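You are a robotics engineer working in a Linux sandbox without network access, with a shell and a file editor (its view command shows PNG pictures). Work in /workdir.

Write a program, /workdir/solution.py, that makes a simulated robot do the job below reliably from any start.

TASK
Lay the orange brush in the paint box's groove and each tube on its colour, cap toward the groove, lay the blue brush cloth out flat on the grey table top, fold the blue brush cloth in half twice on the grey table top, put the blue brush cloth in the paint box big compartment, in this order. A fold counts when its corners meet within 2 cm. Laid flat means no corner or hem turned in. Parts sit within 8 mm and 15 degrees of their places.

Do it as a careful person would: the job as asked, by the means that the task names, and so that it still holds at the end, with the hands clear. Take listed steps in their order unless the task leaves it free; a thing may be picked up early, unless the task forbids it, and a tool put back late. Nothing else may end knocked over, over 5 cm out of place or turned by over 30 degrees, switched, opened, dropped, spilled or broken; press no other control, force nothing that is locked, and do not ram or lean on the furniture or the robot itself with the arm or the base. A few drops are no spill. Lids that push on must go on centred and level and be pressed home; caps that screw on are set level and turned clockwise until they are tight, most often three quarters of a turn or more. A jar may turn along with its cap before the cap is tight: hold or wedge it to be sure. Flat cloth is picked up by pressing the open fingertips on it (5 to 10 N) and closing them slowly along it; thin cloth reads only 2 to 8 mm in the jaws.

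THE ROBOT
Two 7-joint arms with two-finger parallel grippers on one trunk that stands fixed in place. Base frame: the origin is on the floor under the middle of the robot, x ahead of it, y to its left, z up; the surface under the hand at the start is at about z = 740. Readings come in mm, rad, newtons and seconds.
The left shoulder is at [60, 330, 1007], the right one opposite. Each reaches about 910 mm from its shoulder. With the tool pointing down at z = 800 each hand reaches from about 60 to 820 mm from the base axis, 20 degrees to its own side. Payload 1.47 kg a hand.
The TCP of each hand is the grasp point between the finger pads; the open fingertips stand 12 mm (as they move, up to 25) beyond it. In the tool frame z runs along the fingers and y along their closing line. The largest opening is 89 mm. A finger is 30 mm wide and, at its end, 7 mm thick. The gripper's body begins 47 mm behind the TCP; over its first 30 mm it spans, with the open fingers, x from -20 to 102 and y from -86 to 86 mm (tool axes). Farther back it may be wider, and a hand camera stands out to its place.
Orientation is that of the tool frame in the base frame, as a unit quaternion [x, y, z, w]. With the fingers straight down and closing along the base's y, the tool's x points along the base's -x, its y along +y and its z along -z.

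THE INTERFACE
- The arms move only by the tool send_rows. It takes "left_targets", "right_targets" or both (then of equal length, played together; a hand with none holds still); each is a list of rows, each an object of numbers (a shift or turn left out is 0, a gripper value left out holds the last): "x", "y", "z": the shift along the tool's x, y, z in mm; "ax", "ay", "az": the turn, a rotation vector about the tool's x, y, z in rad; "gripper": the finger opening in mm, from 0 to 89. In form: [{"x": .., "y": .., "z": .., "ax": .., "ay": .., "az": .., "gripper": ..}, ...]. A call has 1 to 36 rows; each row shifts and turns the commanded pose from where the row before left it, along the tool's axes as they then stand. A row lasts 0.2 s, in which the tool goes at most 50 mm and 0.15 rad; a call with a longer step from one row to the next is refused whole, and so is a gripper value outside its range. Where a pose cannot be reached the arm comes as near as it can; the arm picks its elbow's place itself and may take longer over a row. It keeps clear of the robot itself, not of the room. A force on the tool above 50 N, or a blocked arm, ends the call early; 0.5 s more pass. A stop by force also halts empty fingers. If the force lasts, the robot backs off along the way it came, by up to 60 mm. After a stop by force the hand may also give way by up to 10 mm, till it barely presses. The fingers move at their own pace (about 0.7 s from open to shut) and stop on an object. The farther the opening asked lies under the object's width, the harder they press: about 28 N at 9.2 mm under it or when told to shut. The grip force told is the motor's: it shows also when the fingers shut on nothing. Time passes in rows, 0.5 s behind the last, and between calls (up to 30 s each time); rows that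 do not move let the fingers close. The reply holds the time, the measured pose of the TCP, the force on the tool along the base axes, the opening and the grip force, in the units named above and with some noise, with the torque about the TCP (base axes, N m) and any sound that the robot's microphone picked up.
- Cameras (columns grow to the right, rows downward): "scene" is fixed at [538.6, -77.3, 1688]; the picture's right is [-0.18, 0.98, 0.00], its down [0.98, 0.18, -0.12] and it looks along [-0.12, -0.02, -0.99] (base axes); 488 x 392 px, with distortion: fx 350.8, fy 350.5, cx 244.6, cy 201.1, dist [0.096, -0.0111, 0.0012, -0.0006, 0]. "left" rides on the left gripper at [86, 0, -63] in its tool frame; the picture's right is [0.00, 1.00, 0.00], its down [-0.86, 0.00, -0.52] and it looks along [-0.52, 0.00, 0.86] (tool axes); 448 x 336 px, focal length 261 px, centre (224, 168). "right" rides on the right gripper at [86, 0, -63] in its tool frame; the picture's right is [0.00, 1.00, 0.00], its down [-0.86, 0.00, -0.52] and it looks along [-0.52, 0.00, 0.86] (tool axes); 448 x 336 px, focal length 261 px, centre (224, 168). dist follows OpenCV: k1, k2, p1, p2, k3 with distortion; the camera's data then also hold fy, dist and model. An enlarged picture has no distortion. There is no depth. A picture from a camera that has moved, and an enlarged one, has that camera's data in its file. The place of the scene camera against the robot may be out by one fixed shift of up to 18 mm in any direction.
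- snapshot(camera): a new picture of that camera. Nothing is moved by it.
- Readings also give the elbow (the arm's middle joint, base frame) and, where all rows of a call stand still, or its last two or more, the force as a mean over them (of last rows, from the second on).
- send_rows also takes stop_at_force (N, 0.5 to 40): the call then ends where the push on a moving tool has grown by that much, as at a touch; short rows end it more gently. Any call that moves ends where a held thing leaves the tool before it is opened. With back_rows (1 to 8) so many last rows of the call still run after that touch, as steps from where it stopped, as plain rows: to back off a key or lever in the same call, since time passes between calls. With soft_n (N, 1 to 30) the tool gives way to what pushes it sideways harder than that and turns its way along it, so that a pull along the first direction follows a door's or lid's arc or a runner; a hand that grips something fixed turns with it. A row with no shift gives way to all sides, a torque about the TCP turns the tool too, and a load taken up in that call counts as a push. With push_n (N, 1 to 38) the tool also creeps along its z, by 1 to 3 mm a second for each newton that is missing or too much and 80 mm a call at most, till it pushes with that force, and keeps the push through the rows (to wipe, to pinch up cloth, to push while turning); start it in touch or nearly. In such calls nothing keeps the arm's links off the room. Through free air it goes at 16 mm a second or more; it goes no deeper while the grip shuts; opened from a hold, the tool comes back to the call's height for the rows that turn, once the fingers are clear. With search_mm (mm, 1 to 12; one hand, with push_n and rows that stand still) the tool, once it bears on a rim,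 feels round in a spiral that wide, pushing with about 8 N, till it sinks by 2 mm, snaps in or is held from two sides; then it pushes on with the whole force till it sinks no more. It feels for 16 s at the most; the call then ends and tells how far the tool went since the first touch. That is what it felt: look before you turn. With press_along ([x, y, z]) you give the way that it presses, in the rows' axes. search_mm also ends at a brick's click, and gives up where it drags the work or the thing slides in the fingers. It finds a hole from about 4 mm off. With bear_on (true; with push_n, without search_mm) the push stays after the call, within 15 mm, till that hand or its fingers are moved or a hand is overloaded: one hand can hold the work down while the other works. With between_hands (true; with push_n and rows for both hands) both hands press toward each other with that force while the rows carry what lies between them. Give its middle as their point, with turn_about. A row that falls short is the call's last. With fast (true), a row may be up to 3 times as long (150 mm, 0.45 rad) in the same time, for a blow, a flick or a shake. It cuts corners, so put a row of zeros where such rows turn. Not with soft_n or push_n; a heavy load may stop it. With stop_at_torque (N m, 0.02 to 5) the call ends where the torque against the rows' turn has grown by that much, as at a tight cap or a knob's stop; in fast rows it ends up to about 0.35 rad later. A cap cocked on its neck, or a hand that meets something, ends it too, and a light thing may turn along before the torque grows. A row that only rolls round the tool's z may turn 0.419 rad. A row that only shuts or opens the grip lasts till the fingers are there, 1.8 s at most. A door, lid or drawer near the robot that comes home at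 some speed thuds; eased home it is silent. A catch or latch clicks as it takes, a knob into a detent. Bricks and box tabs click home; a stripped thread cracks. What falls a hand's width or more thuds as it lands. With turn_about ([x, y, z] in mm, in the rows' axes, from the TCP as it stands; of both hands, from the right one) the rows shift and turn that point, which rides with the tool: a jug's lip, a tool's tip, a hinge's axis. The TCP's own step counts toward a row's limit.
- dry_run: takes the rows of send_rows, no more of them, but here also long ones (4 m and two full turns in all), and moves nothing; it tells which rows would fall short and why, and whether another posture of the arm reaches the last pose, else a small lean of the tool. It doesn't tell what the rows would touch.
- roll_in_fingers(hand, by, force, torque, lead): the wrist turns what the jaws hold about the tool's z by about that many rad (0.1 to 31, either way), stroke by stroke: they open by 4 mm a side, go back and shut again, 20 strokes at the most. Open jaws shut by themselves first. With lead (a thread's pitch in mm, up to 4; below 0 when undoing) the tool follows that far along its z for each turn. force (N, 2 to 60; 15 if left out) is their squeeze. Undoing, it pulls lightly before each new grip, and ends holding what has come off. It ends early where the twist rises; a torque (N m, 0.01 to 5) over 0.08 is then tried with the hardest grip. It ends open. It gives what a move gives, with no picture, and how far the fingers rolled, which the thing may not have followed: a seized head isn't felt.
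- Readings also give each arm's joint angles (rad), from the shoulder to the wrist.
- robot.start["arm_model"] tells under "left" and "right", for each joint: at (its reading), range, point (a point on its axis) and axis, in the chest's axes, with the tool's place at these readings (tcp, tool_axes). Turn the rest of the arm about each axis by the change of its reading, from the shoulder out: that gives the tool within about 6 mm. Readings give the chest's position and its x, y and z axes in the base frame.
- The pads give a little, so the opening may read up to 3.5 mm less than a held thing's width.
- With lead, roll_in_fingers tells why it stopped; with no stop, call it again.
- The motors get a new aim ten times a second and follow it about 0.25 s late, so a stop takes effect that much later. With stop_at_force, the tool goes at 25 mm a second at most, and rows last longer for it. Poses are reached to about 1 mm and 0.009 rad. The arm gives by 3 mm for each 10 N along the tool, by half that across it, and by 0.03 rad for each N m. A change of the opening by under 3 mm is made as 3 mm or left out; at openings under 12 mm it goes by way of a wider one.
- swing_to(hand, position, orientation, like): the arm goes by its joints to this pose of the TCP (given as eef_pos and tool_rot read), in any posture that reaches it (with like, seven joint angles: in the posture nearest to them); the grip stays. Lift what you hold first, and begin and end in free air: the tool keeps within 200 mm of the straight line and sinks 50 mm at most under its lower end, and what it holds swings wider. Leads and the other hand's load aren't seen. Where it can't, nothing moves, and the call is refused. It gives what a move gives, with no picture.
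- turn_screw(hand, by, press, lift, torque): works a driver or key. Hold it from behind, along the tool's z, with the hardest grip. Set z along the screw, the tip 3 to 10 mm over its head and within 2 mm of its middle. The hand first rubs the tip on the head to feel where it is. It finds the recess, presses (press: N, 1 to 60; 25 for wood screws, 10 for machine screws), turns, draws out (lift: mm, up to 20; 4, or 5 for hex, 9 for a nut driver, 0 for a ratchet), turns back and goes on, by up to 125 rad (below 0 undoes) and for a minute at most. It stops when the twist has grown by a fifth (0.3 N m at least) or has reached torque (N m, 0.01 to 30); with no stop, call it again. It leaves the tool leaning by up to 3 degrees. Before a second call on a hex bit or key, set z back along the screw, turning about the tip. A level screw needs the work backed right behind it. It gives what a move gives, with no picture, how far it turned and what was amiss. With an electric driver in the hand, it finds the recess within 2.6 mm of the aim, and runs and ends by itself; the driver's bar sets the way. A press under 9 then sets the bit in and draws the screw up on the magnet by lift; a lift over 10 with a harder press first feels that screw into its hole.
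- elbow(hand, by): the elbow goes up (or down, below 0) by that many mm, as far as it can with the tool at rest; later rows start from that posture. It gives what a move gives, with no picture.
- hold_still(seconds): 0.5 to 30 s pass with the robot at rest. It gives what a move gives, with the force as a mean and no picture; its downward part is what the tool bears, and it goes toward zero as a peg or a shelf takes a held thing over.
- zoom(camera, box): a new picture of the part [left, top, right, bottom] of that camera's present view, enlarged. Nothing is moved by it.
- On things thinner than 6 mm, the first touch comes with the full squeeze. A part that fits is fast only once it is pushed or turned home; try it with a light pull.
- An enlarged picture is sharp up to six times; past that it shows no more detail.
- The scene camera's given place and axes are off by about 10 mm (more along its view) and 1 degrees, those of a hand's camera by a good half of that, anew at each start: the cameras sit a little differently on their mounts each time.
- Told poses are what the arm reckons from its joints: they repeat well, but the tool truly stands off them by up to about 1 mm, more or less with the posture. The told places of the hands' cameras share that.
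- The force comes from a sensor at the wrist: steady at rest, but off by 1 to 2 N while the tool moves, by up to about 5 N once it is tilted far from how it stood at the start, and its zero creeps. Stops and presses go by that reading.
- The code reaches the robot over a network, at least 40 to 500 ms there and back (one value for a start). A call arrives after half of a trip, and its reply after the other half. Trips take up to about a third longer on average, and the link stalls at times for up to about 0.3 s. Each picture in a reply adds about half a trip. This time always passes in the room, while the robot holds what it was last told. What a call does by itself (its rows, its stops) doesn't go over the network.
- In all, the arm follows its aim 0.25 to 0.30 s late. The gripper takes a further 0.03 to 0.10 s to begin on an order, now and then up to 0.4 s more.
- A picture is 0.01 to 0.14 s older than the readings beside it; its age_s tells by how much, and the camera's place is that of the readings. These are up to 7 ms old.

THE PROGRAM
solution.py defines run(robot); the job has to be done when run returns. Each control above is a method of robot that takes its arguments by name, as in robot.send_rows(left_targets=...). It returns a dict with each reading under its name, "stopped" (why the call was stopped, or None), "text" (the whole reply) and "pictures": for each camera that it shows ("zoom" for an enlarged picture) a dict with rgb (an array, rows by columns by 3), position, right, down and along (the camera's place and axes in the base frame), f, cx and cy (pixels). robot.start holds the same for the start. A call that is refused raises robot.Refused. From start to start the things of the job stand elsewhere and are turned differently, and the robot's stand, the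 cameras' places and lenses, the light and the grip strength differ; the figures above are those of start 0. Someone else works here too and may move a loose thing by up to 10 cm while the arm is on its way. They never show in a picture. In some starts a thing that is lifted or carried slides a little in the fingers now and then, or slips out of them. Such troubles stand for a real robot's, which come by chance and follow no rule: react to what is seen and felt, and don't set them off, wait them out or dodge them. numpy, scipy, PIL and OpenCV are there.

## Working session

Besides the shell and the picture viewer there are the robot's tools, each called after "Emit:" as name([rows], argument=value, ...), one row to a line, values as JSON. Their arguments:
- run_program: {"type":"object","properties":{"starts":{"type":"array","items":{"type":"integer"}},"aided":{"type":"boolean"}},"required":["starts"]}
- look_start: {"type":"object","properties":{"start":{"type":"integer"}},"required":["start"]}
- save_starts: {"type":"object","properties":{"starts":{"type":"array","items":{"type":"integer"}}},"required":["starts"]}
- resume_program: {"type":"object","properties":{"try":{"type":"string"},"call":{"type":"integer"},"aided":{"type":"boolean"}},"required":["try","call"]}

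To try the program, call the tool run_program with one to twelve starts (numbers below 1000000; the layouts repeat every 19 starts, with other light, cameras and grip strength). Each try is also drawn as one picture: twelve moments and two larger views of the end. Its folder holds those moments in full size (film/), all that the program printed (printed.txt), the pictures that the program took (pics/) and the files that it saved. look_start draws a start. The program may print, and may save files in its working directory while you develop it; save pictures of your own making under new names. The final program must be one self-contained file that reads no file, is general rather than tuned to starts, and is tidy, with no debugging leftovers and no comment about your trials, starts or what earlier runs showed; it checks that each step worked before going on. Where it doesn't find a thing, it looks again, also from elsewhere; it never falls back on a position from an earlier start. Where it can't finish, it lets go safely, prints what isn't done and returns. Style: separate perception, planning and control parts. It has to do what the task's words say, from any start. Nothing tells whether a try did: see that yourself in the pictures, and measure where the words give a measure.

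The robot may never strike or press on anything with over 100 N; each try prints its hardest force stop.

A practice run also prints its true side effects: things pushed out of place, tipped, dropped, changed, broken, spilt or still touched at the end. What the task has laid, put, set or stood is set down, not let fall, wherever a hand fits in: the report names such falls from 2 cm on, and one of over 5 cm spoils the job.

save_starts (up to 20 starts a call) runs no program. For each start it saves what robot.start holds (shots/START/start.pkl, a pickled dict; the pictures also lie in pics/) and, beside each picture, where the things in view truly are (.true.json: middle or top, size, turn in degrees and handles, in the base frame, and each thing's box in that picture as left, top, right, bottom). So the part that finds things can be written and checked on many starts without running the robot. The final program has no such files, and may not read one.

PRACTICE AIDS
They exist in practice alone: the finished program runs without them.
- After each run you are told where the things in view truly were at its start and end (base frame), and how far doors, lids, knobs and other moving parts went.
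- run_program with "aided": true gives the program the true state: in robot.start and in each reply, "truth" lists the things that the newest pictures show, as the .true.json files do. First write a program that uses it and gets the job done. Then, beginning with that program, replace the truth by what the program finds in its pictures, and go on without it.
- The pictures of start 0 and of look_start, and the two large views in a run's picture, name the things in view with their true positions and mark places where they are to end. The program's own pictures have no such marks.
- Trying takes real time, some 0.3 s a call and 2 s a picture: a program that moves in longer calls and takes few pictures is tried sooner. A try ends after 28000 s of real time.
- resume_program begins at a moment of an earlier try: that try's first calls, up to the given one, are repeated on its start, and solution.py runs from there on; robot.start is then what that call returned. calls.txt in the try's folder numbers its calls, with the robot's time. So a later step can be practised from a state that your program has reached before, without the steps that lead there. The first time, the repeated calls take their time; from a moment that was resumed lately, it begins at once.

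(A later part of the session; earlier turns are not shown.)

```bash
cd /workdir && wc -l src/* dev/*.py dev/*.sh | tail -60 && cat src/a_head.py src/b_view.py
```

```text
   125 src/a_head.py
   170 src/b_view.py
   136 src/c_box.py
    67 src/d_parts.py
   109 src/e_cloth.py
   326 src/f_plan.py
   140 src/g_control.py
   120 src/h_job.py
    30 dev/calt.py
    11 dev/clv.py
    30 dev/cv.py
    20 dev/e1.py
    45 dev/e10.py
    21 dev/e11.py
    21 dev/e12.py
    17 dev/e13.py
    30 dev/e14.py
    23 dev/e2.py
    26 dev/e3.py
     8 dev/e4.py
    30 dev/e5.py
    25 dev/e6.py
    10 dev/e7.py
    45 dev/e8.py
     7 dev/e9.py
    75 dev/lib0.py
   235 dev/lib1.py
   103 dev/lib2.py
    43 dev/lib3.py
    14 dev/mont.py
    18 dev/partt.py
    11 dev/pk.py
    28 dev/plant.py
     1 dev/starts.py
    27 dev/util.py
    63 dev/wrap.py
    17 dev/x1.py
    20 dev/x2.py
    36 dev/xlib.py
     5 dev/build.sh
     3 dev/cl.sh
     4 dev/last.sh
     3 dev/s.sh
     3 dev/sum.sh
  2301 total
"""Pack a paint box: brush and tubes to their places, then the cloth laid flat, folded twice and put in.

The file has five parts: the models of the things, perception, planning, control, and the job that ties them.
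Lengths are in mm, angles in rad, and places in the robot's base frame unless a frame is named.
"""
import math
from functools import cached_property

import cv2
import numpy as np
from scipy import ndimage, optimize
from scipy.spatial.transform import Rotation

PI = math.pi

# ======================================================================================================================
# Models
# ======================================================================================================================

TABLE_Z = 740.0

# The robot.
HANDS = ("left", "right")
SIDE = {"left": 1, "right": -1}
SHOULDER = {"left": np.array([60.0, 330.0, 1007.0]), "right": np.array([60.0, -330.0, 1007.0])}
CAMERA_IN_TOOL = np.array([86.0, 0.0, -63.0])
CAMERA_LEAN = math.atan2(0.52, 0.86)
OPEN = 89.0

# The paint box. Its frame has u pointing from the tube slots to the big compartment, and v to the left of that.
BOX_HALF = np.array([178.0, 135.0])
BOX_WALL = 6.0
FLOOR_Z = TABLE_Z + 6.0
RIB_Z = FLOOR_Z + 8.0
RIM_Z = TABLE_Z + 26.0
STRIP_U = (-52.5, -25.5)
GROOVE_U = -39.0
SLOT_U = -113.0
SLOT_V = (np.arange(6) - 2.5) * 43.5
DIVIDER_V = (np.arange(5) - 2.0) * 43.5
LABEL_U = -83.5
LABEL_AREA = 43.0 * 24.0
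COMPARTMENT_U = 74.0
COMPARTMENT_HALF = np.array([98.0, 129.0])

# A tube's frame has its first axis toward the cap; the brush's has it toward the bristles.
BRUSH = "brush"
BRIGHT_COLOURS = ("red", "blue", "green", "yellow")
COLOURS = BRIGHT_COLOURS + ("white", "black")
TUBE_HALF = 53.0
TUBE_Z = FLOOR_Z + 8.0
BRUSH_HALF = 103.5
BRUSH_Z = FLOOR_Z + 6.0
CLOTH_SIDES = (363.0, 303.0)


def tube_half_width(s):
    return np.interp(s, (-53, -47, 30, 34, 38, 39, 53), (17.5, 17.5, 12.8, 12.5, 10.0, 9.0, 9.0))


def brush_half_width(s):
    return np.interp(s, (-103.5, -60, 0, 50, 103.5), (2.5, 5.0, 6.5, 5.5, 6.5))


def unit(v):
    v = np.asarray(v, float)
    return v / (np.linalg.norm(v) + 1e-12)


def heading(angle):
    return np.array([math.cos(angle), math.sin(angle)])


def angle_of(v):
    return math.atan2(v[1], v[0])


def left_of(v):
    return np.array([-v[1], v[0]])


def wrap(angle, period=2 * PI):
    return (angle + period / 2) % period - period / 2


def distance(a, b):
    return float(np.linalg.norm(np.asarray(a) - np.asarray(b)))


def at(xy, z):
    """Points of the plane, lifted to a height."""
    xy = np.asarray(xy, float)[..., :2]
    return np.concatenate([xy, np.broadcast_to(z, xy.shape[:-1])[..., None]], -1)


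def grid(first, second):
    return np.stack(np.meshgrid(first, second, indexing="ij"), -1).reshape(-1, 2).astype(float)


class Place:
    """Where a thing lies: its middle and the heading of its first axis."""

    def __init__(self, xy, yaw):
        self.xy = np.array(xy, float)
        self.yaw = float(yaw)

    @property
    def axes(self):
        return np.array([heading(self.yaw), heading(self.yaw + PI / 2)])

    def to_base(self, points):
        out = np.array(points, float)
        out[..., :2] = out[..., :2] @ self.axes + self.xy
        return out

    def to_own(self, points):
        return (np.asarray(points, float)[..., :2] - self.xy) @ self.axes.T

    def moved(self, along, across, turn=0.0):
        return Place(self.to_base((along, across)), self.yaw + turn)

    def near(self, other, mm, rad, period=2 * PI):
        return distance(self.xy, other.xy) <= mm and abs(wrap(self.yaw - other.yaw, period)) <= rad


# ======================================================================================================================
# Perception
# ======================================================================================================================

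# Hue and its tolerance in degrees, and the saturation at which the colour begins to count and counts fully.
HUES = {
    "red": (358, 14, 0.45, 0.6),
    "orange": (22, 12, 0.58, 0.72),
    "yellow": (48, 12, 0.45, 0.6),
    "green": (143, 30, 0.3, 0.5),
    "blue": (229, 18, 0.45, 0.6),
}


def ramp(values, low, high):
    return np.clip((values - low) / (high - low), 0.0, 1.0)


class View:
    """A picture with its camera. The mount is the camera's error in its own axes: a shift and a rotation vector."""

    def __init__(self, camera, pic, mount=np.zeros(6), balance=np.ones(3)):
        self.camera = camera
        self.pic = pic
        self.rgb = pic["rgb"].astype(np.float32) * np.float32(balance)
        self.layers = {}
        self.set_mount(mount)

    def set_mount(self, mount):
        told = np.array([self.pic["right"], self.pic["down"], self.pic["along"]], float)
        self.position = np.asarray(self.pic["position"], float) + mount[:3] @ told
        self.axes = Rotation.from_rotvec(mount[3:]).as_matrix() @ told

    def project(self, points):
        """Array indices (column, row) of points; those behind or far beside the camera land outside the picture."""
        local = (np.asarray(points, float) - self.position) @ self.axes.T
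        depth = np.maximum(local[..., 2], 1e-3)
        x, y = np.clip(local[..., 0] / depth, -2, 2), np.clip(local[..., 1] / depth, -2, 2)
        if "dist" in self.pic:
            k1, k2, p1, p2, k3 = self.pic["dist"]
            r = x * x + y * y
            x, y = x * k + 2 * p1 * x * y + p2 * (r + 2 * x * x), y * k + p1 * (r + 2 * y * y) + 2 * p2 * x * y
        f = self.pic["f"]
        return np.stack([self.pic["cx"] + f * x, self.pic["cy"] + self.pic.get("fy", f) * y], -1) - 0.5

    def sees(self, points):
        """Which points lie in the picture, and not where a hand's open fingers show."""
        pixels = self.project(points)
        inside = np.all((pixels >= 1) & (pixels <= np.array(self.rgb.shape[1::-1]) - 2), -1)
        if self.camera in HANDS:
            beside = abs(pixels[..., 0] - self.pic["cx"]) / self.pic["f"]
            below = (pixels[..., 1] - self.pic["cy"]) / self.pic["f"]
            inside &= (beside < 0.34) | (below < np.maximum(0.09, beside - 0.55))
        return inside

    @cached_property
    def hsv(self):
        return cv2.split(cv2.cvtColor(cv2.GaussianBlur(self.rgb, (0, 0), 0.6), cv2.COLOR_RGB2HSV))

    def layer(self, name):
        """One number a pixel: log brightness for "pale" and "bright", else how well it has that colour, 0 to 1."""
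        if name not in self.layers:
            self.layers[name] = self._make_layer(name).astype(np.float32)
        return self.layers[name]

    def _make_layer(self, name):
        if name in ("R", "G", "B"):
            return self.rgb[..., "RGB".index(name)]
        if name == "pale":
            return np.log(self.rgb.min(2) + 20)
        if name == "bright":
            return np.log(self.rgb.max(2) + 20)
        if name == "paint":
            return np.max([self.layer(colour) for colour in BRIGHT_COLOURS], 0)
        hue, saturation, value = self.hsv
        if name == "white":
            return ramp(-saturation, -0.2, -0.1) * ramp(value, 90, 140)
        if name == "black":
            return ramp(-value, -110, -70) * ramp(-(self.rgb[..., 0] - self.rgb[..., 2]), -14, -5) * ramp(-saturation, -0.6, -0.4)
        if name == "cloth":
            return ramp(-abs(hue - 211), -22, -14) * ramp(saturation, 0.06, 0.3) * ramp(-saturation, -0.62, -0.52) * ramp(value, 45, 70)
        middle, tolerance, low, high = HUES[name]
        return ramp(-abs(wrap(hue - middle, 360)), -1.4 * tolerance, -0.7 * tolerance) * ramp(saturation, low, high) * ramp(value, 25, 50)

    def sample(self, name, points):
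        pixels = self.project(points)
        return ndimage.map_coordinates(self.layer(name), [pixels[..., 1], pixels[..., 0]], order=1, mode="nearest")


class Chart:
    """A square raster on a level plane, with rows along x and columns along y."""

    def __init__(self, centre, half, z, step):
        self.step = step
        self.origin = np.asarray(centre, float) - half
        steps = np.arange(0, 2 * half + step / 2, step)
        self.points = at(self.origin + grid(steps, steps), z).reshape(len(steps), len(steps), 3)

    def xy(self, cells):
        return self.origin + np.asarray(cells, float) * self.step


class Pattern:
    """What a thing looks like, as terms (layer, points high in it, points low in it, full contrast) in its frame."""

    def __init__(self, z, terms):
        self.z = z
        self.terms = terms

    def contrasts(self, view, place):
        """Each term's contrast as a share of the full one; a term that is mostly out of sight has none."""
        out = []
        for name, high, low, full in self.terms:
            points = place.to_base(np.vstack([high, low]))
            values, shown = (np.split(a, [len(high)]) for a in (view.sample(name, points), view.sees(points)))
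            means = [v[s].mean() if s.any() else 0.0 for v, s in zip(values, shown)]
            out.append((means[0] - means[1]) / full if all(3 * s.sum() >= len(s) for s in shown) else 0.0)
        return np.array(out)

    def score(self, view, place):
        return float(np.prod(np.tanh(np.maximum(self.contrasts(view, place), 0.0))))

    def candidates(self, view, centre, half, yaws, step, count=4):
        """The best few places on a raster round the centre, well apart from one another."""
        radius = math.ceil(max(np.linalg.norm(np.vstack(t[1:3])[:, :2], axis=1).max() for t in self.terms) / step) + 1
        chart = Chart(centre, half + radius * step, self.z, step)
        shown = view.sees(chart.points)
        if not shown.any():
            return []
        maps = {name: view.sample(name, chart.points) for name, *_ in self.terms}
        maps = {name: cv2.GaussianBlur(np.where(shown, m, np.median(m[shown])), (0, 0), 0.7) for name, m in maps.items()}
        inner = np.s_[radius:-radius, radius:-radius]
        scores = np.repeat(shown[inner][None], len(yaws), 0).astype(np.float32)
        for k, yaw in enumerate(yaws):
            for name, high, low, full in self.terms:
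                kernel = np.zeros((2 * radius + 1,) * 2, np.float32)
                for points, sign in ((high, 1.0), (low, -1.0)):
                    cells = np.rint(Place((0, 0), yaw).to_base(points[:, :2]) / step).astype(int) + radius
                    np.add.at(kernel, tuple(cells.T), sign / full / max(len(points), 1))
                scores[k] *= np.tanh(np.maximum(cv2.filter2D(maps[name], -1, kernel)[inner], 0.0))
        found = []
        while len(found) < count and scores.max() > 0:
            k, i, j = np.unravel_index(scores.argmax(), scores.shape)
            found.append(Place(chart.points[inner][i, j, :2], yaws[k]))
            alike = abs(wrap(np.asarray(yaws) - yaws[k])) < 0.5
            scores[alike, max(i - 8, 0):i + 9, max(j - 8, 0):j + 9] = 0
        return found

    def refine(self, view, place, lever=40.0):
        def cost(p):
            return -np.prod(np.maximum(self.contrasts(view, place.moved(p[0], p[1], p[2] / lever)), 0.02))

        simplex = np.vstack([np.zeros(3), 2.0 * np.eye(3)])
        p = optimize.minimize(cost, simplex[0], method="Nelder-Mead", options={"initial_simplex": simplex, "xatol": 0.1, "fatol": 1.0}).x
        return place.moved(p[0], p[1], p[2] / lever)

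    def find(self, view, centre, half, yaws, step):
        """Refined candidates with their scores, the best first."""
        places = [self.refine(view, place) for place in self.candidates(view, centre, half, yaws, step)]
        return sorted(((self.score(view, place), place) for place in places), key=lambda found: -found[0])


def turns(step_degrees, middle=0.0, spread=PI):
    return middle + np.arange(-spread, spread - 1e-6, math.radians(step_degrees))


NO_POINTS = np.zeros((0, 3))
```

```bash
cd /workdir && cat src/c_box.py src/d_parts.py
```

```text
# ---- The box ----

def rib_lines():
    """Points on the pale strips and dividers, and the direction across each."""
    strips = at(grid(STRIP_U, np.linspace(-118, 118, 26)), RIB_Z - 3.0)
    dividers = at(grid(np.arange(-155, -60, 9.0), DIVIDER_V), RIB_Z - 3.0)
    return np.vstack([strips, dividers]), np.array([(1.0, 0, 0)] * len(strips) + [(0, 1.0, 0)] * len(dividers))


def box_pattern():
    def strips(shifts):
        return at(grid(np.add.outer(STRIP_U, shifts).ravel(), np.linspace(-118, 118, 26)), RIB_Z)

    def side(sign, outs):
        return at(grid(np.arange(-170, 41, 15), sign * (BOX_HALF[1] + np.array(outs))), RIM_Z)

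    labels = at(grid(LABEL_U + np.linspace(-16, 16, 5), np.add.outer(SLOT_V, (-7, 0, 7)).ravel()), FLOOR_Z + 4)
    bare = at(grid([-150, -135, GROOVE_U], SLOT_V), FLOOR_Z)
    return Pattern(RIB_Z, [("pale", strips([-1, 1]), strips([-8, 8]), 0.2), ("paint", labels, bare, 0.5)]
                   + [("pale", side(sign, (4, 8, 14, 24)), side(sign, (-3, -8)), 0.5) for sign in (1, -1)])


RIBS = rib_lines()
BOX_PATTERN = box_pattern()


def find_box(view, centre, half, yaws):
    """A rough place of the box, or None."""
    found = BOX_PATTERN.find(view, centre, half, yaws, 3.0)
    return found[0][1] if found and found[0][0] > 0.15 else None


def grey_balance(view, box):
    """Channel gains that make the table top round the box grey."""
    u, v = BOX_HALF
    ring = np.vstack([grid(-u - np.arange(15, 30, 3), np.arange(-v, v, 3)), grid(np.arange(-u, 0, 3), -v - np.arange(15, 70, 3))])
    points = box.to_base(at(ring, TABLE_Z))
    rgb = np.stack([view.sample(channel, points[view.sees(points)]) for channel in "RGB"], 1) + 1.0
    rgb = rgb[(rgb.min(1) > 60) & (rgb.max(1) < 250) & (rgb.max(1) < 1.35 * rgb.min(1))]
    return np.median(rgb[:, [1]] / rgb, 0) if len(rgb) > 50 else np.ones(3)


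def see_ribs(view, box, reach):
    """The rib points that are seen from nearly above, within reach of the model: (points, across, their pixels)."""
    points, across = RIBS
    offsets = np.arange(-reach - 4.0, reach + 4.01, 0.25)
    track = box.to_base(points[:, None] + offsets[:, None] * across[:, None])
    profiles = np.exp(view.sample("pale", track))
    ridge = -ndimage.gaussian_filter1d(profiles, 7.0, order=2, mode="nearest")[:, 16:-16] / profiles.mean(1, keepdims=True)
    best, rows = ridge.argmax(1), np.arange(len(points))
    slant = abs(((box.to_own(view.position) - points[:, :2]) * across[:, :2]).sum(1)) / (view.position[2] - RIB_Z)
    good = view.sees(track).all(1) & (slant < 0.42) & (ridge[rows, best] > 0.001) & (best > 0) & (best < ridge.shape[1] - 1)
    return points[good], across[good], view.project(track[rows, best + 16])[good]


def rib_errors(view, box, seen):
    """How far, in mm across the ribs, the model stands from where they were seen."""
    points, across, pixels = seen
    here = view.project(box.to_base(points))
    step = view.project(box.to_base(points + across)) - here
    normal = (view.project(box.to_base(points + across[:, [1, 0, 2]])) - here)[:, ::-1] * (1, -1)
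    return ((pixels - here) * normal).sum(1) / (step * normal).sum(1)


def fit_box(view, box):
    """The box fitted to its ribs from a close guess, or None if they are not there."""
    for reach in (5.0, 2.5):
        seen = see_ribs(view, box, reach)
        if len(seen[0]) < 20:
            return None
        p = optimize.least_squares(lambda p: np.r_[rib_errors(view, box.moved(p[0], p[1], p[2] / 100), seen), 0.05 * p],
                                   np.zeros(3), loss="cauchy", f_scale=0.6).x
        box = box.moved(p[0], p[1], p[2] / 100)
    on_strips, on_dividers = (seen[1][abs(rib_errors(view, box, seen)) < 1.2] > 0).sum(0)[:2]
    return box if on_strips >= 26 and on_dividers >= 12 and min(BOX_PATTERN.contrasts(view, box)[2:]) > 0.25 else None


def read_labels(view, box):
    """The slot of each colour, or None if the labels are not plain to see."""
    patch = grid(LABEL_U + np.linspace(-12, 12, 5), np.linspace(-5, 5, 3))
    points = np.array([box.to_base(at(patch + (0, v), FLOOR_Z)) for v in SLOT_V])
    match = np.array([view.sample(colour, points).mean(1) for colour in COLOURS])
    rows, slots = optimize.linear_sum_assignment(-match)
    return dict(zip(COLOURS, slots.tolist())) if np.sort(match[rows, slots])[1] > 0.3 else None


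def see_labels(view, box, slots):
    """The middles of the brightly coloured labels that show whole: (points in the box's frame, their pixels)."""
    points, pixels = [], []
    for colour in BRIGHT_COLOURS:
        point = np.array([LABEL_U, SLOT_V[slots[colour]], FLOOR_Z])
        chart = Chart(box.to_base(point)[:2], 65.0, FLOOR_Z, 0.5)
        weight = view.sample(colour, chart.points) * view.sees(chart.points)
        blobs, _ = ndimage.label(ndimage.binary_opening(weight > 0.5, iterations=6))
        for k in range(1, blobs.max() + 1):
            middle = chart.xy(ndimage.center_of_mass(blobs == k))
            area = (blobs == k).sum() * chart.step ** 2 / LABEL_AREA
            whole = view.sees(chart.points[ndimage.binary_dilation(blobs == k, iterations=4)]).all()
            if whole and 0.7 < area < 1.35 and distance(middle, box.to_base(point)[:2]) < 35:
                points.append(point)
                pixels.append(view.project(at(middle, FLOOR_Z)))
    return np.reshape(points, (-1, 3)), np.reshape(pixels, (-1, 2))


def calibrate(views, guesses, slots):
    """From views of the box and its rough place in each: its true place, each camera's mount, and the worst misfit."""
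    cameras = sorted({view.camera for view in views})
    spread = np.tile(np.repeat((4.0, 0.008), 3), len(cameras))
    labels = [see_labels(view, guess, slots) for view, guess in zip(views, guesses)]
    ribs = []

    def unpack(p):
        mounts = dict(zip(cameras, (p[3:] * spread).reshape(-1, 6)))
        for view in views:
            view.set_mount(mounts[view.camera])
        return guesses[0].moved(p[0], p[1], p[2] / 100), mounts

    def label_errors(view, box, seen):
        points = box.to_base(seen[0])
        scale = np.linalg.norm(points - view.position, axis=1, keepdims=True) / view.pic["f"]
        return ((seen[1] - view.project(points)) * scale).ravel()

    def errors(p):
        box = unpack(p)[0]
        return np.concatenate([2.0 * label_errors(view, box, seen) for view, seen in zip(views, labels)]
                              + [0.6 * rib_errors(view, box, seen) for view, seen in zip(views, ribs)] + [p[3:]])

    p = np.zeros(3 + len(spread))
    for reach in (4.0, 2.5, 2.5):
        p = optimize.least_squares(errors, p, loss="soft_l1", f_scale=1.0).x
        box, mounts = unpack(p)
        ribs = [see_ribs(view, box, reach) for view in views]
    misfit = max(abs(label_errors(view, box, seen)).mean() if len(seen[0]) > 1 else np.inf for view, seen in zip(views, labels))
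    return box, mounts, misfit


# ---- The brush and the tubes ----

def band(along, across, z):
    """Points on both sides of a part's axis; across and z may be functions of the place along it."""
    along = np.asarray(along, float)
    across, z = (f(along) if callable(f) else np.full(len(along), f, float) for f in (across, z))
    return np.vstack([np.c_[along, across, z], np.c_[along, -across, z]])


def tube_pattern(colour):
    def axis(s):
        return TUBE_Z + 0.13 * s

    def top(s):
        return axis(s) + np.interp(s, (-53, -47, 0, 31, 34, 40, 53), (1, 1, 9, 12.5, 12.5, 9, 9))

    def edge(along, out):
        return band(along, lambda s: tube_half_width(s) + out, axis)

    def back(along):
        return np.vstack([band(along, lambda s: k * tube_half_width(s), lambda s: top(s) - 3 * k) for k in (0.1, 0.3, 0.5)])

    body, sleeve, cap = np.arange(-47, -2, 4), np.arange(4, 29, 4), np.arange(43, 53, 3)
    white = np.vstack([edge(body, -2.0), back([-49, -46])])
    around = np.vstack([edge(body, 1.7), back([-55.5])])
    if colour == "white":
        terms = [("pale", white, around, 0.6),
                 ("pale", np.vstack([edge(sleeve, -2.5), edge(cap, -2.5)]), np.vstack([edge(sleeve, 4.5), edge(cap, 8.0)]), 0.5),
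                 ("white", np.vstack([back(sleeve), back(cap)]), NO_POINTS, 0.6),
                 ("pale", np.vstack([back([32.5]), back([43, 46])]), back([36.5]), 0.1)]
    else:
        terms = [("pale", white, around, 0.6),
                 ("pale", back([-4.5, -1.5]), back([3, 6]), 0.7),
                 (colour, np.vstack([back(sleeve), edge(sleeve, -2.5), back(cap)]), back([-9, -3]), 0.6),
                 ("pale", back([33]), np.vstack([back([29]), back([44])]), 0.4)]
    return Pattern(TUBE_Z + 4, terms)


def brush_pattern():
    handle, ferrule, bristles = np.arange(-98, 46, 4), np.arange(51, 80, 4), np.arange(85, 101, 3)

    def line(along, share, out=0.0):
        return band(along, lambda s: share * brush_half_width(s) + out, BRUSH_Z)

    return Pattern(BRUSH_Z, [("orange", line(handle, 0.6), line(handle, 1.0, 2.0), 0.6),
                             ("orange", line([-101, -98, 40, 43, 45.5], 0.3), np.vstack([line([-106, -109], 0.0), line(ferrule[:3], 0.3)]), 0.6),
                             ("orange", np.vstack([line(bristles, 0.5), line(handle[::8], 0.3)]), np.vstack([line(ferrule, 0.3), line([107, 110], 0.5)]), 0.5)])


PATTERNS = {BRUSH: brush_pattern(), **{colour: tube_pattern(colour) for colour in COLOURS}}
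PART_SCORE = 0.12


def find_part(view, name, centre, half, others=()):
    """The place of a part within half of the centre, or None. Places that other parts take up are passed over."""
    for score, place in PATTERNS[name].find(view, centre, half, turns(3 if name == BRUSH else 7.5), 2.0):
        if score > PART_SCORE and not any(distance(place.to_base((-28, 0)), other.to_base((-28, 0))) < 15 for other in others):
            return place
    return None


def track_part(view, name, guess):
    """The place of a part that still lies about where it was, or None."""
    found = PATTERNS[name].find(view, guess.xy, 10.0, turns(2.5, guess.yaw, 0.2), 1.5)
    return found[0][1] if found and found[0][0] > PART_SCORE else None
```

```bash
cd /workdir && cat src/e_cloth.py src/f_plan.py
```

```text
# ---- The cloth ----

NEAR_LEFT, NEAR_RIGHT, FAR_RIGHT, FAR_LEFT = range(4)


class Cloth:
    """The cloth's outline from above. Corners run near left, near right, far right, far left, as the robot sees them."""

    def __init__(self, rim, real, area):
        self.rim = rim[real]
        self.area = area
        self.whole = real.mean() > 0.97
        rough = self._widest_quadrilateral(rim)
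        self.corners = np.array([self._sharpen(rough, k) for k in range(4)])
        self.centre = self.corners.mean(0)

    @staticmethod
    def _widest_quadrilateral(rim):
        hull = cv2.convexHull(rim.astype(np.float32))[:, 0].astype(float)
        corners = np.array([hull[np.linalg.norm(hull - p, axis=1).argmin()] for p in cv2.boxPoints(cv2.minAreaRect(hull.astype(np.float32)))])
        corners = corners[np.argsort([angle_of(c - corners.mean(0)) for c in corners])]
        for k in 2 * list(range(4)):
            corners[k] = hull[(hull @ left_of(corners[k - 1] - corners[(k + 1) % 4])).argmax()]
        sides = np.roll(corners, -1, 0) - corners
        return np.roll(corners, -int(np.argmin([unit(side)[1] for side in sides])), 0)

    def _sharpen(self, rough, k):
        """Where the two hems that lead to a corner would meet."""
        normals, offsets = [], []
        for other in (rough[k - 1], rough[(k + 1) % 4]):
            own = Place(rough[k], angle_of(other - rough[k])).to_own(self.rim)
            points = self.rim[(own[:, 0] > 15) & (own[:, 0] < 85) & (abs(own[:, 1]) < 0.8 * own[:, 0]) & (abs(own[:, 1]) < 35)]
            if len(points) < 25:
                return rough[k]
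            line = cv2.fitLine(points.astype(np.float32), cv2.DIST_HUBER, 1.0, 0.01, 0.01).ravel()
            normals.append(left_of(line[:2]))
            offsets.append(normals[-1] @ line[2:])
        corner = np.linalg.lstsq(normals, offsets, rcond=None)[0]
        return corner if distance(corner, rough[k]) < 40 else rough[k]

    def side(self, k):
        """From corner k to the next one."""
        return self.corners[(k + 1) % 4] - self.corners[k % 4]

    @property
    def lengths(self):
        return np.array([np.linalg.norm(self.side(k)) for k in range(4)])

    @property
    def gaps(self):
        """How far the cloth stays from each corner: much where one is turned in."""
        return np.linalg.norm(self.rim[:, None] - self.corners, axis=2).min(0)

    def inside(self, k, along_next, along_last):
        """The point that far from corner k along its two hems."""
        return self.corners[k] + along_next * unit(self.side(k)) - along_last * unit(self.side(k - 1))

    def still_there(self, view, z=TABLE_Z + 2, slack=7.0):
        """Whether the parts of the outline that another view shows lie where they did."""
        for k in range(4):
            inward = left_of(unit(self.side(k)))
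            own = Place(self.corners[k], angle_of(self.side(k))).to_own(self.rim)
            hem = self.rim[(own[:, 0] > 20) & (own[:, 0] < self.lengths[k] - 20) & (abs(own[:, 1]) < 15)]
            hem = hem[np.linalg.norm(hem - view.position[:2], axis=1) < 1.2 * (view.position[2] - z)]
            inner, outer = at(hem + slack * inward, z), at(hem - slack * inward, z)
            shown = view.sees(inner) & view.sees(outer)
            if shown.sum() > 30 and np.mean(view.sample("cloth", inner[shown]) - view.sample("cloth", outer[shown])) < 0.4:
                return False
        return True


def find_cloth(view, centre, half, z=TABLE_Z + 1):
    """The largest patch of the cloth's colour within half of the centre, or None."""
    chart = Chart(centre, half, z, max(1.0, half / 400))
    shown = view.sees(chart.points)
    mask = ((view.sample("cloth", chart.points) > 0.5) & shown).astype(np.uint8)
    for operation, mm in ((cv2.MORPH_OPEN, 3), (cv2.MORPH_CLOSE, 13)):
        size = 2 * int(mm / 2 / chart.step) + 1
        mask = cv2.morphologyEx(mask, operation, cv2.getStructuringElement(cv2.MORPH_ELLIPSE, (size, size)))
    contours = cv2.findContours(mask, cv2.RETR_EXTERNAL, cv2.CHAIN_APPROX_NONE)[0]
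    contour = max(contours, key=cv2.contourArea, default=None)
    area = 0.0 if contour is None else cv2.contourArea(contour) * chart.step ** 2
    if area < 0.1 * np.prod(CLOTH_SIDES):
        return None
    cells = contour[:, 0, ::-1]
    real = ndimage.binary_erosion(shown, iterations=3)[tuple(cells.T)]
    return Cloth(chart.xy(cells), real, area) if real.any() else None


class Eyes:
    """The cameras, with what has been learnt of their mounts and their colour casts."""

    def __init__(self, robot):
        self.robot = robot
        self.mounts = {camera: np.zeros(6) for camera in HANDS + ("scene",)}
        self.balances = {camera: np.ones(3) for camera in self.mounts}

    def view(self, camera, pic):
        return View(camera, pic, self.mounts[camera], self.balances[camera])

    def look(self, camera):
        return self.view(camera, self.robot.snapshot(camera=camera)["pictures"][camera])

    def balanced(self, view, box):
        """Takes the camera's colour cast from the table round the box, and gives the view without it."""
        self.balances[view.camera] = self.balances[view.camera] * grey_balance(view, box)
        return self.view(view.camera, view.pic)


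# ======================================================================================================================
# Planning
# ======================================================================================================================

HOVER_Z = TABLE_Z + 125.0
TRAVEL_Z = TABLE_Z + 260.0


def lean_matrix(lean):
    return Rotation.from_rotvec([lean[1], -lean[0], 0.0]).as_matrix()


class Pose:
    """A pose of the TCP. The yaw is the heading of the tool's -x with the fingers down, counted on through full turns
    as the wrist does; the lean is the way and angle by which the fingers point off the vertical."""

    def __init__(self, p, yaw, lean=(0.0, 0.0), opening=None):
        self.p = np.array(p, float)
        self.yaw = float(yaw)
        self.lean = np.array(lean, float)
        self.opening = opening

    @property
    def axes(self):
        c, s = heading(self.yaw)
        return lean_matrix(self.lean) @ np.array([[-c, -s, 0.0], [-s, c, 0.0], [0.0, 0.0, -1.0]])

    def at_height(self, z, opening=None):
        return Pose(at(self.p, z), self.yaw, self.lean, opening)

    def raised(self, dz, opening=None):
        return self.at_height(self.p[2] + dz, opening)

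    def toward(self, other, share):
        return Pose(self.p + (other.p - self.p) * share, self.yaw + (other.yaw - self.yaw) * share,
                    self.lean + (other.lean - self.lean) * share, other.opening)


def finger_length(opening):
    """How far the fingertips stand beyond the TCP; they swing on links, and reach farthest when nearly shut."""
    return math.sqrt(55.0 ** 2 - (opening / 2 - 9) ** 2) - 30.04


def wrist_middle(hand, xy):
    """The yaw in the middle of the wrist's range, which is a little under a full turn wide."""
    return angle_of(np.asarray(xy)[:2] - SHOULDER[hand][:2]) + SIDE[hand] * PI


def wrist_yaw(hand, xy, yaw):
    middle = wrist_middle(hand, xy)
    return middle + wrap(yaw - middle)


def reach_lean(hand, p):
    """The least outward lean of the fingers with which the arm reaches a point."""
    out = np.asarray(p)[:2] - SHOULDER[hand][:2]
    for lean in np.arange(0.0, 1.0, 0.02):
        c, s = heading(lean)
        if math.hypot(np.linalg.norm(out) - 247 * s - 76 * c, p[2] + 247 * c - 76 * s - SHOULDER[hand][2]) < 638:
            break
    return unit(out) * lean


def air_pose(hand, xy, z, yaw, opening=None):
    return Pose(at(xy, z), yaw, reach_lean(hand, at(xy, z)), opening)


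def tip_pose(hand, xy, z, yaw, span, lean=(0.0, 0.0), opening=None):
    """The pose that has the middle of the fingertips, span apart, over xy and their lowest edge at z."""
    pose = Pose((0, 0, 0), yaw, reach_lean(hand, at(xy, z + 24)) + lean, opening)
    axes = pose.axes
    pose.p = at(xy, z + abs(axes[2, 0]) * 15 + abs(axes[2, 1]) * (span / 2 + 7)) - axes[:, 2] * finger_length(span)
    return pose


def camera_pose(hand, xy, height, yaw=PI, lean=CAMERA_LEAN):
    """The pose that has the hand's camera that high over a point of the table; at the full lean it looks straight down."""
    pose = Pose((0, 0, 0), wrist_yaw(hand, xy, yaw), -heading(yaw) * lean, OPEN)
    pose.p = at(xy, TABLE_Z + height) - pose.axes @ CAMERA_IN_TOOL
    return pose


def rest_pose(hand, yaw=None):
    """Out of the other hand's way and of the cameras' view."""
    xy = SHOULDER[hand][:2] + (270, 230 * SIDE[hand])
    middle = wrist_middle(hand, xy)
    return Pose(at(xy, TRAVEL_Z), middle if yaw is None else np.clip(yaw, middle - 2.6, middle + 2.6), opening=OPEN)


def calibration_poses(hand, box):
    """Views of the labels from different heights and sides, after the one from straight above."""
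    def over(u, v, height, turn, lean):
        return camera_pose(hand, box.to_base((u, v)), height, box.yaw + turn, lean)

    if hand == "left":
        return [over(-75, -60, 240, PI / 2, 0.25), over(-20, 0, 190, PI, 0.0), over(-75, 60, 240, -PI / 2, 0.25)]
    return [over(-75, 40, 240, -PI / 2, 0.25)]


# ---- The brush and the tubes ----

def part_goal(name, place, box, slots):
    if name == BRUSH:
        return box.moved(GROOVE_U, 0, PI / 2 if wrap(place.yaw - box.yaw) > 0 else -PI / 2)
    return box.moved(SLOT_U, SLOT_V[slots[name]])


def part_shape(name):
    """Half length, half width along the axis, and height of the axis when the part lies on the box's floor."""
    return (BRUSH_HALF, brush_half_width, BRUSH_Z) if name == BRUSH else (TUBE_HALF, tube_half_width, TUBE_Z)


def part_points(name, place, shrink=2.0):
    half, width, _ = part_shape(name)
    along = np.arange(-half + shrink, half - shrink, 2.0)
    return place.to_base(np.vstack([np.c_[along, share * np.maximum(width(along) - shrink, 0)] for share in (-1, -0.5, 0, 0.5, 1)]))


def box_height(box, points):
    """The height of the box's top surface, or of the table, at points of the plane."""
    u, v = box.to_own(points).T
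    out = np.maximum(abs(u) - BOX_HALF[0], abs(v) - BOX_HALF[1])
    rib = (abs(u[:, None] - STRIP_U).min(1) < 1.5) | ((u < STRIP_U[0]) & (abs(v[:, None] - DIVIDER_V).min(1) < 1.5))
    return np.select([out > 0, out > -BOX_WALL, rib], [TABLE_Z, RIM_Z, RIB_Z], FLOOR_Z)


def part_height(name, place, rise, points):
    """The height of a part's top at points of the plane; rise is how far it lies above the box's floor."""
    half, width, z = part_shape(name)
    along, across = place.to_own(points).T
    axis, radius = (z, width(along)) if name == BRUSH else (z + 0.13 * along, np.interp(along, (-47, 0, 34, 40), (1, 9, 12.5, 9)))
    top = axis + rise + radius * np.sqrt(np.maximum(1 - (across / width(along)) ** 2, 0))
    return np.where((abs(along) < half) & (abs(across) < width(along)), top, TABLE_Z)


class Layout:
    """The box and the parts in and round it, as a height map."""

    def __init__(self, box, parts, on_top):
        self.box = box
        self.parts = {}
        self.rises = {}
        for name in sorted(parts, key=lambda name: name == on_top):
            self.rises[name] = np.percentile(self.height(part_points(name, parts[name], 4.0)), 98) - FLOOR_Z
            self.parts[name] = parts[name]

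    def height(self, points, without=None):
        tops = [part_height(name, place, self.rises[name], points) for name, place in self.parts.items() if name != without]
        return np.max([box_height(self.box, points)] + tops, 0)

    def is_free(self, name, place):
        """Whether no other part takes up that place."""
        points = part_points(name, place, 4.0)
        return np.mean(self.height(points, name) > box_height(self.box, points)) < 0.02

    def is_covered(self, name):
        points = part_points(name, self.parts[name], 4.0)
        return any(np.mean(part_height(other, self.parts[other], 0, points) > TABLE_Z) > 0.02
                   for other in self.parts if self.rises[other] > self.rises[name] + 4)

    def lowest_tips(self, name, grip, opening, margin):
        """How low the fingertips can go and shut at a grip. A finger is 7 mm thick at its end, more from 8 mm up."""
        lowest = []
        for thickness, above in ((7.0, 0.0), (12.0, 8.0)):
            across = np.linspace(0.3 * opening, opening / 2 + thickness + margin, 12)
            points = grip.to_base(grid(np.linspace(-15 - margin, 15 + margin, 17), np.r_[across, -across]))
            lowest.append(self.height(points, name).max() + 1.5 - above)
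        return max(lowest)


class Transfer:
    """How a part is taken and laid down: the grip's place along it, the opening, and the two poses."""

    def __init__(self, take, lay, opening, width, carry_z):
        self.take, self.lay = take, lay
        self.opening, self.width = opening, width
        self.carry_z = carry_z


def plan_transfer(hand, name, layout, goal):
    """The best way to bring a part to its goal, or None where the fingers have no room."""
    _, half_width, axis_z = part_shape(name)
    place, rise = layout.parts[name], layout.rises[name]
    if name == BRUSH:
        alongs, plays, deep = (0, 15, -15, 30, -30), (7, 5), axis_z - 2.5 + rise
    else:
        alongs, plays, deep = (16, 8, 24, 0, -8, 50), (12, 8, 5), axis_z - 2.0 + rise
    options = []
    for along in alongs:
        width = 2 * float(half_width(along - 15 if along > 40 else along))
        lay = min(lay_options(name, layout, goal, along, width), key=lambda option: option[0])
        for play in plays:
            for shift in (0.0, -0.25, 0.25, -0.45, 0.45):
                grip = place.moved(along, shift * play)
                tips = max(deep, layout.lowest_tips(name, grip, width + play, 1.5))
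                if tips - deep > (3.5 if name == BRUSH else 9.0):
                    continue
                cost = 0.15 * abs(along - alongs[0]) + 0.5 * (plays[0] - play) + 3 * abs(shift) + (tips - deep) + lay[0]
                options += [(cost + flip, grip, tips, lay, width + play, width, flip) for flip in (0.0, PI)]
    for _, grip, tips, (_, spot, lay_tips), opening, width, flip in sorted(options, key=lambda option: option[0]):
        yaws = [wrist_yaw(hand, p.xy, p.yaw + PI + flip) for p in (grip, spot)]
        if all(abs(yaw - wrist_middle(hand, p.xy)) < PI - 0.2 for yaw, p in zip(yaws, (grip, spot))):
            length = finger_length(width)
            take = air_pose(hand, grip.xy, tips + length, yaws[0])
            lay = air_pose(hand, spot.xy, max(lay_tips, tips - rise + 1.0) + length, yaws[1])
            return Transfer(take, lay, opening, width, take.p[2] + max(32.0 - rise, 12.0))
    return None


def lay_options(name, layout, goal, along, width):
    """(cost, place of the grip, fingertip height): beside a wall the part is turned a little to make room for a finger."""
    for aside in (0.0, 5.0, -5.0):
        spot = goal.moved(along, aside, aside / (TUBE_HALF + 16) if name != BRUSH else 0.0)
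        tips = max(RIB_Z + 1.5, layout.lowest_tips(name, spot, width + 4, 0.3))
        yield 0.4 * abs(aside) + tips - RIB_Z, spot, tips


# ---- The cloth ----

def covers_box(cloth, box, margin=10.0):
    return bool(np.any(np.all(abs(box.to_own(cloth.rim)) < BOX_HALF + margin, axis=1)))


def tracks_off_box(cloth, box):
    """For each hand, where it presses on the cloth beyond the box and where it slides to, so that the cloth comes off."""
    own = box.to_own(cloth.corners)
    aside = np.clip(cloth.centre[1] - 60, -100, 90) - cloth.centre[1]
    tracks = {}
    for hand, near, far in (("left", NEAR_LEFT, FAR_LEFT), ("right", NEAR_RIGHT, FAR_RIGHT)):
        hem = own[far] - own[near]
        press = own[near] + hem * max(BOX_HALF[0] + 69 - own[near][0], 25) / hem[0] - SIDE[hand] * 45 * left_of(unit(hem))
        tracks[hand] = list(box.to_base([press, press + (max(BOX_HALF[0] + 52 - own[near][0], 0), aside)]))
    return tracks


def folding_place(box):
    """The middle of the flat cloth's near hem: to the right of the box, where both hands reach all of the cloth."""
    y = box.to_base(BOX_HALF * [(1, -1), (-1, -1)])[:, 1].min() - 43 - CLOTH_SIDES[1] / 2
    return np.array([260.0 if y < -230 else 280.0, y])


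def bezier(points, count):
    points, order = np.array(points, float), len(points) - 1
    return [sum(math.comb(order, i) * t ** i * (1 - t) ** (order - i) * points[i] for i in range(order + 1)) for t in np.linspace(0, 1, count)]


def tracks_to_spread(cloth, goal):
    """For each hand, a track from a near corner: round the box, then straight toward the robot, which draws the cloth flat."""
    left, right = cloth.inside(NEAR_LEFT, 22, 20), cloth.inside(NEAR_RIGHT, 20, 22)
    start, end = (left + right) / 2, goal + (20, 0)
    bend = (start[0], end[1] - np.clip(start[1] - end[1], -10, 10))
    middles = bezier([start, bend, bend, (max(start[0] - 60, end[0]), end[1])], 5) + [end]
    spans = np.linspace(distance(left, right) / 2, CLOTH_SIDES[1] / 2 - 22.5, len(middles))
    angles = np.linspace(angle_of(left - right), PI / 2, len(middles))
    return {hand: [m + SIDE[hand] * s * heading(a) for m, s, a in zip(middles, spans, angles)] for hand in HANDS}


class Pinch:
    """A hem taken with one finger on the table just outside it and the other on the cloth, bite inside it."""

    def __init__(self, hand, hem, inward, bite, opening, layers, near_yaw, still=1.0):
        self.hand, self.inward, self.bite, self.opening, self.layers, self.still = hand, inward, bite, opening, layers, still
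        self.middle = hem + inward * (bite - opening / 2)
        self.yaw = near_yaw + wrap(angle_of(inward) - PI / 2 - near_yaw, PI)

    def pose(self, opening, dz=0.0):
        """While the fingers shut, the hand follows so that the finger on the cloth stays where it is."""
        xy = self.middle + self.inward * (self.opening - max(opening, 6.0)) / 2 * self.still
        return tip_pose(self.hand, xy, TABLE_Z + 1 + self.layers + dz, self.yaw, self.opening, opening=opening)

    def closing(self):
        poses = [self.pose(opening) for opening in np.r_[np.linspace(self.opening, 0, 9), 0, 0]]
        return [pose.at_height(poses[0].p[2], pose.opening) for pose in poses]

    def fold_over(self, goal, height, lean, short, low, bulge):
        """The arc that brings the pinched hem onto the goal, and the way out from under it."""
        start = self.middle + self.inward * (self.opening - 6.0) / 2 * self.still
        end = goal - self.inward * (short + (self.opening - 6.0) / 2 * (1 - self.still))
        arc = []
        A = np.array([(0.12, .42), (0.3, .85), (0.5, 1), (0.75, .65), (0.9, .25), (1, 0)])
        B = np.array([(0.047, .42), (0.25, .87), (0.5, 1), (0.82, .77), (0.953, .42), (1, 0)])
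        for share, s in A + (B - A) * bulge:
            arc.append(tip_pose(self.hand, start + (end - start) * share, TABLE_Z + low + height * s, self.yaw, 6, -self.inward * lean * share))
        steps = ((3, 0, 14, 1.0), (12, 0.5, 30, 0.8), (22, 1, 45, 0.6), (40, 3, 45, 0.4), (57, 28, 45, 0.2), (40, 90, 45, 0.0))
        out = [tip_pose(self.hand, end + self.inward * on, TABLE_Z + low + up, self.yaw, opening, -self.inward * lean * share, opening)
               for on, up, opening, share in steps]
        return arc, out


FOLD1 = dict(inset=35, bite=40, opening=49, still=1.0, height=110, lean=0.0, short=37, low=7, bulge=0)
FOLD2 = dict(inset=98, bite=44, opening=56, still=1.0, height=110, lean=0.6, short=42, low=10, bulge=1)


def first_fold(cloth):
    """The far hem goes onto the near one, with a hand near each corner: (pinch, arc, way out) for each."""
    F = FOLD1
    inward = unit(cloth.side(FAR_LEFT) - cloth.side(NEAR_RIGHT))
    plans = []
    for hand, yaw in (("left", 1.5 * PI), ("right", -0.5 * PI)):
        offset = SIDE[hand] * (cloth.lengths[FAR_RIGHT] / 2 - F["inset"])
        hem = cloth.corners[[FAR_LEFT, FAR_RIGHT]].mean(0) + offset * unit(cloth.side(FAR_RIGHT))
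        goal = cloth.corners[[NEAR_LEFT, NEAR_RIGHT]].mean(0) - offset * unit(cloth.side(NEAR_LEFT))
        pinch = Pinch(hand, hem, inward, F["bite"], F["opening"], 1, yaw, F["still"])
        plans.append((pinch, *pinch.fold_over(goal, F["height"], F["lean"], F["short"], F["low"], F["bulge"])))
    return plans


def second_fold(cloth):
    """Both layers of the left hem go onto the right one, taken in the middle by one hand."""
    F = FOLD2
    inward = unit(cloth.side(NEAR_LEFT) - cloth.side(FAR_RIGHT))
    hem, goal = cloth.inside(NEAR_LEFT, 0, F["inset"]), cloth.inside(NEAR_RIGHT, F["inset"], 0)
    pinch = Pinch("right", hem, inward, F["bite"], F["opening"], 2, -PI, F["still"])
    return [(pinch, *pinch.fold_over(goal, F["height"], F["lean"], F["short"], F["low"], F["bulge"]))]


def carry_to_box(cloth, box):
    """The folded cloth is taken by its spine and drawn over the box's wall into the big compartment: (pinch, way)."""
    spine = cloth.corners[[NEAR_LEFT, FAR_LEFT]].mean(0)
    hand = min(HANDS, key=lambda hand: max(distance(p, SHOULDER[hand][:2]) for p in (spine, box.to_base((COMPARTMENT_U, 64)))))
    pinch = Pinch(hand, spine, left_of(unit(cloth.side(FAR_LEFT))), 35, 50, 4, SIDE[hand] * PI)
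    u, v = box.to_own(pinch.middle)
    stations = (((COMPARTMENT_U + u) / 2, v + 70, 50, -0.3), (COMPARTMENT_U + 10, -165, 72, -0.2), (COMPARTMENT_U + 10, 14, 72, 0), (COMPARTMENT_U, 64, 50, 0))
    return pinch, [air_pose(hand, box.to_base((u, v)), TABLE_Z + up, SIDE[hand] * PI + box.yaw + turn) for u, v, up, turn in stations]
```

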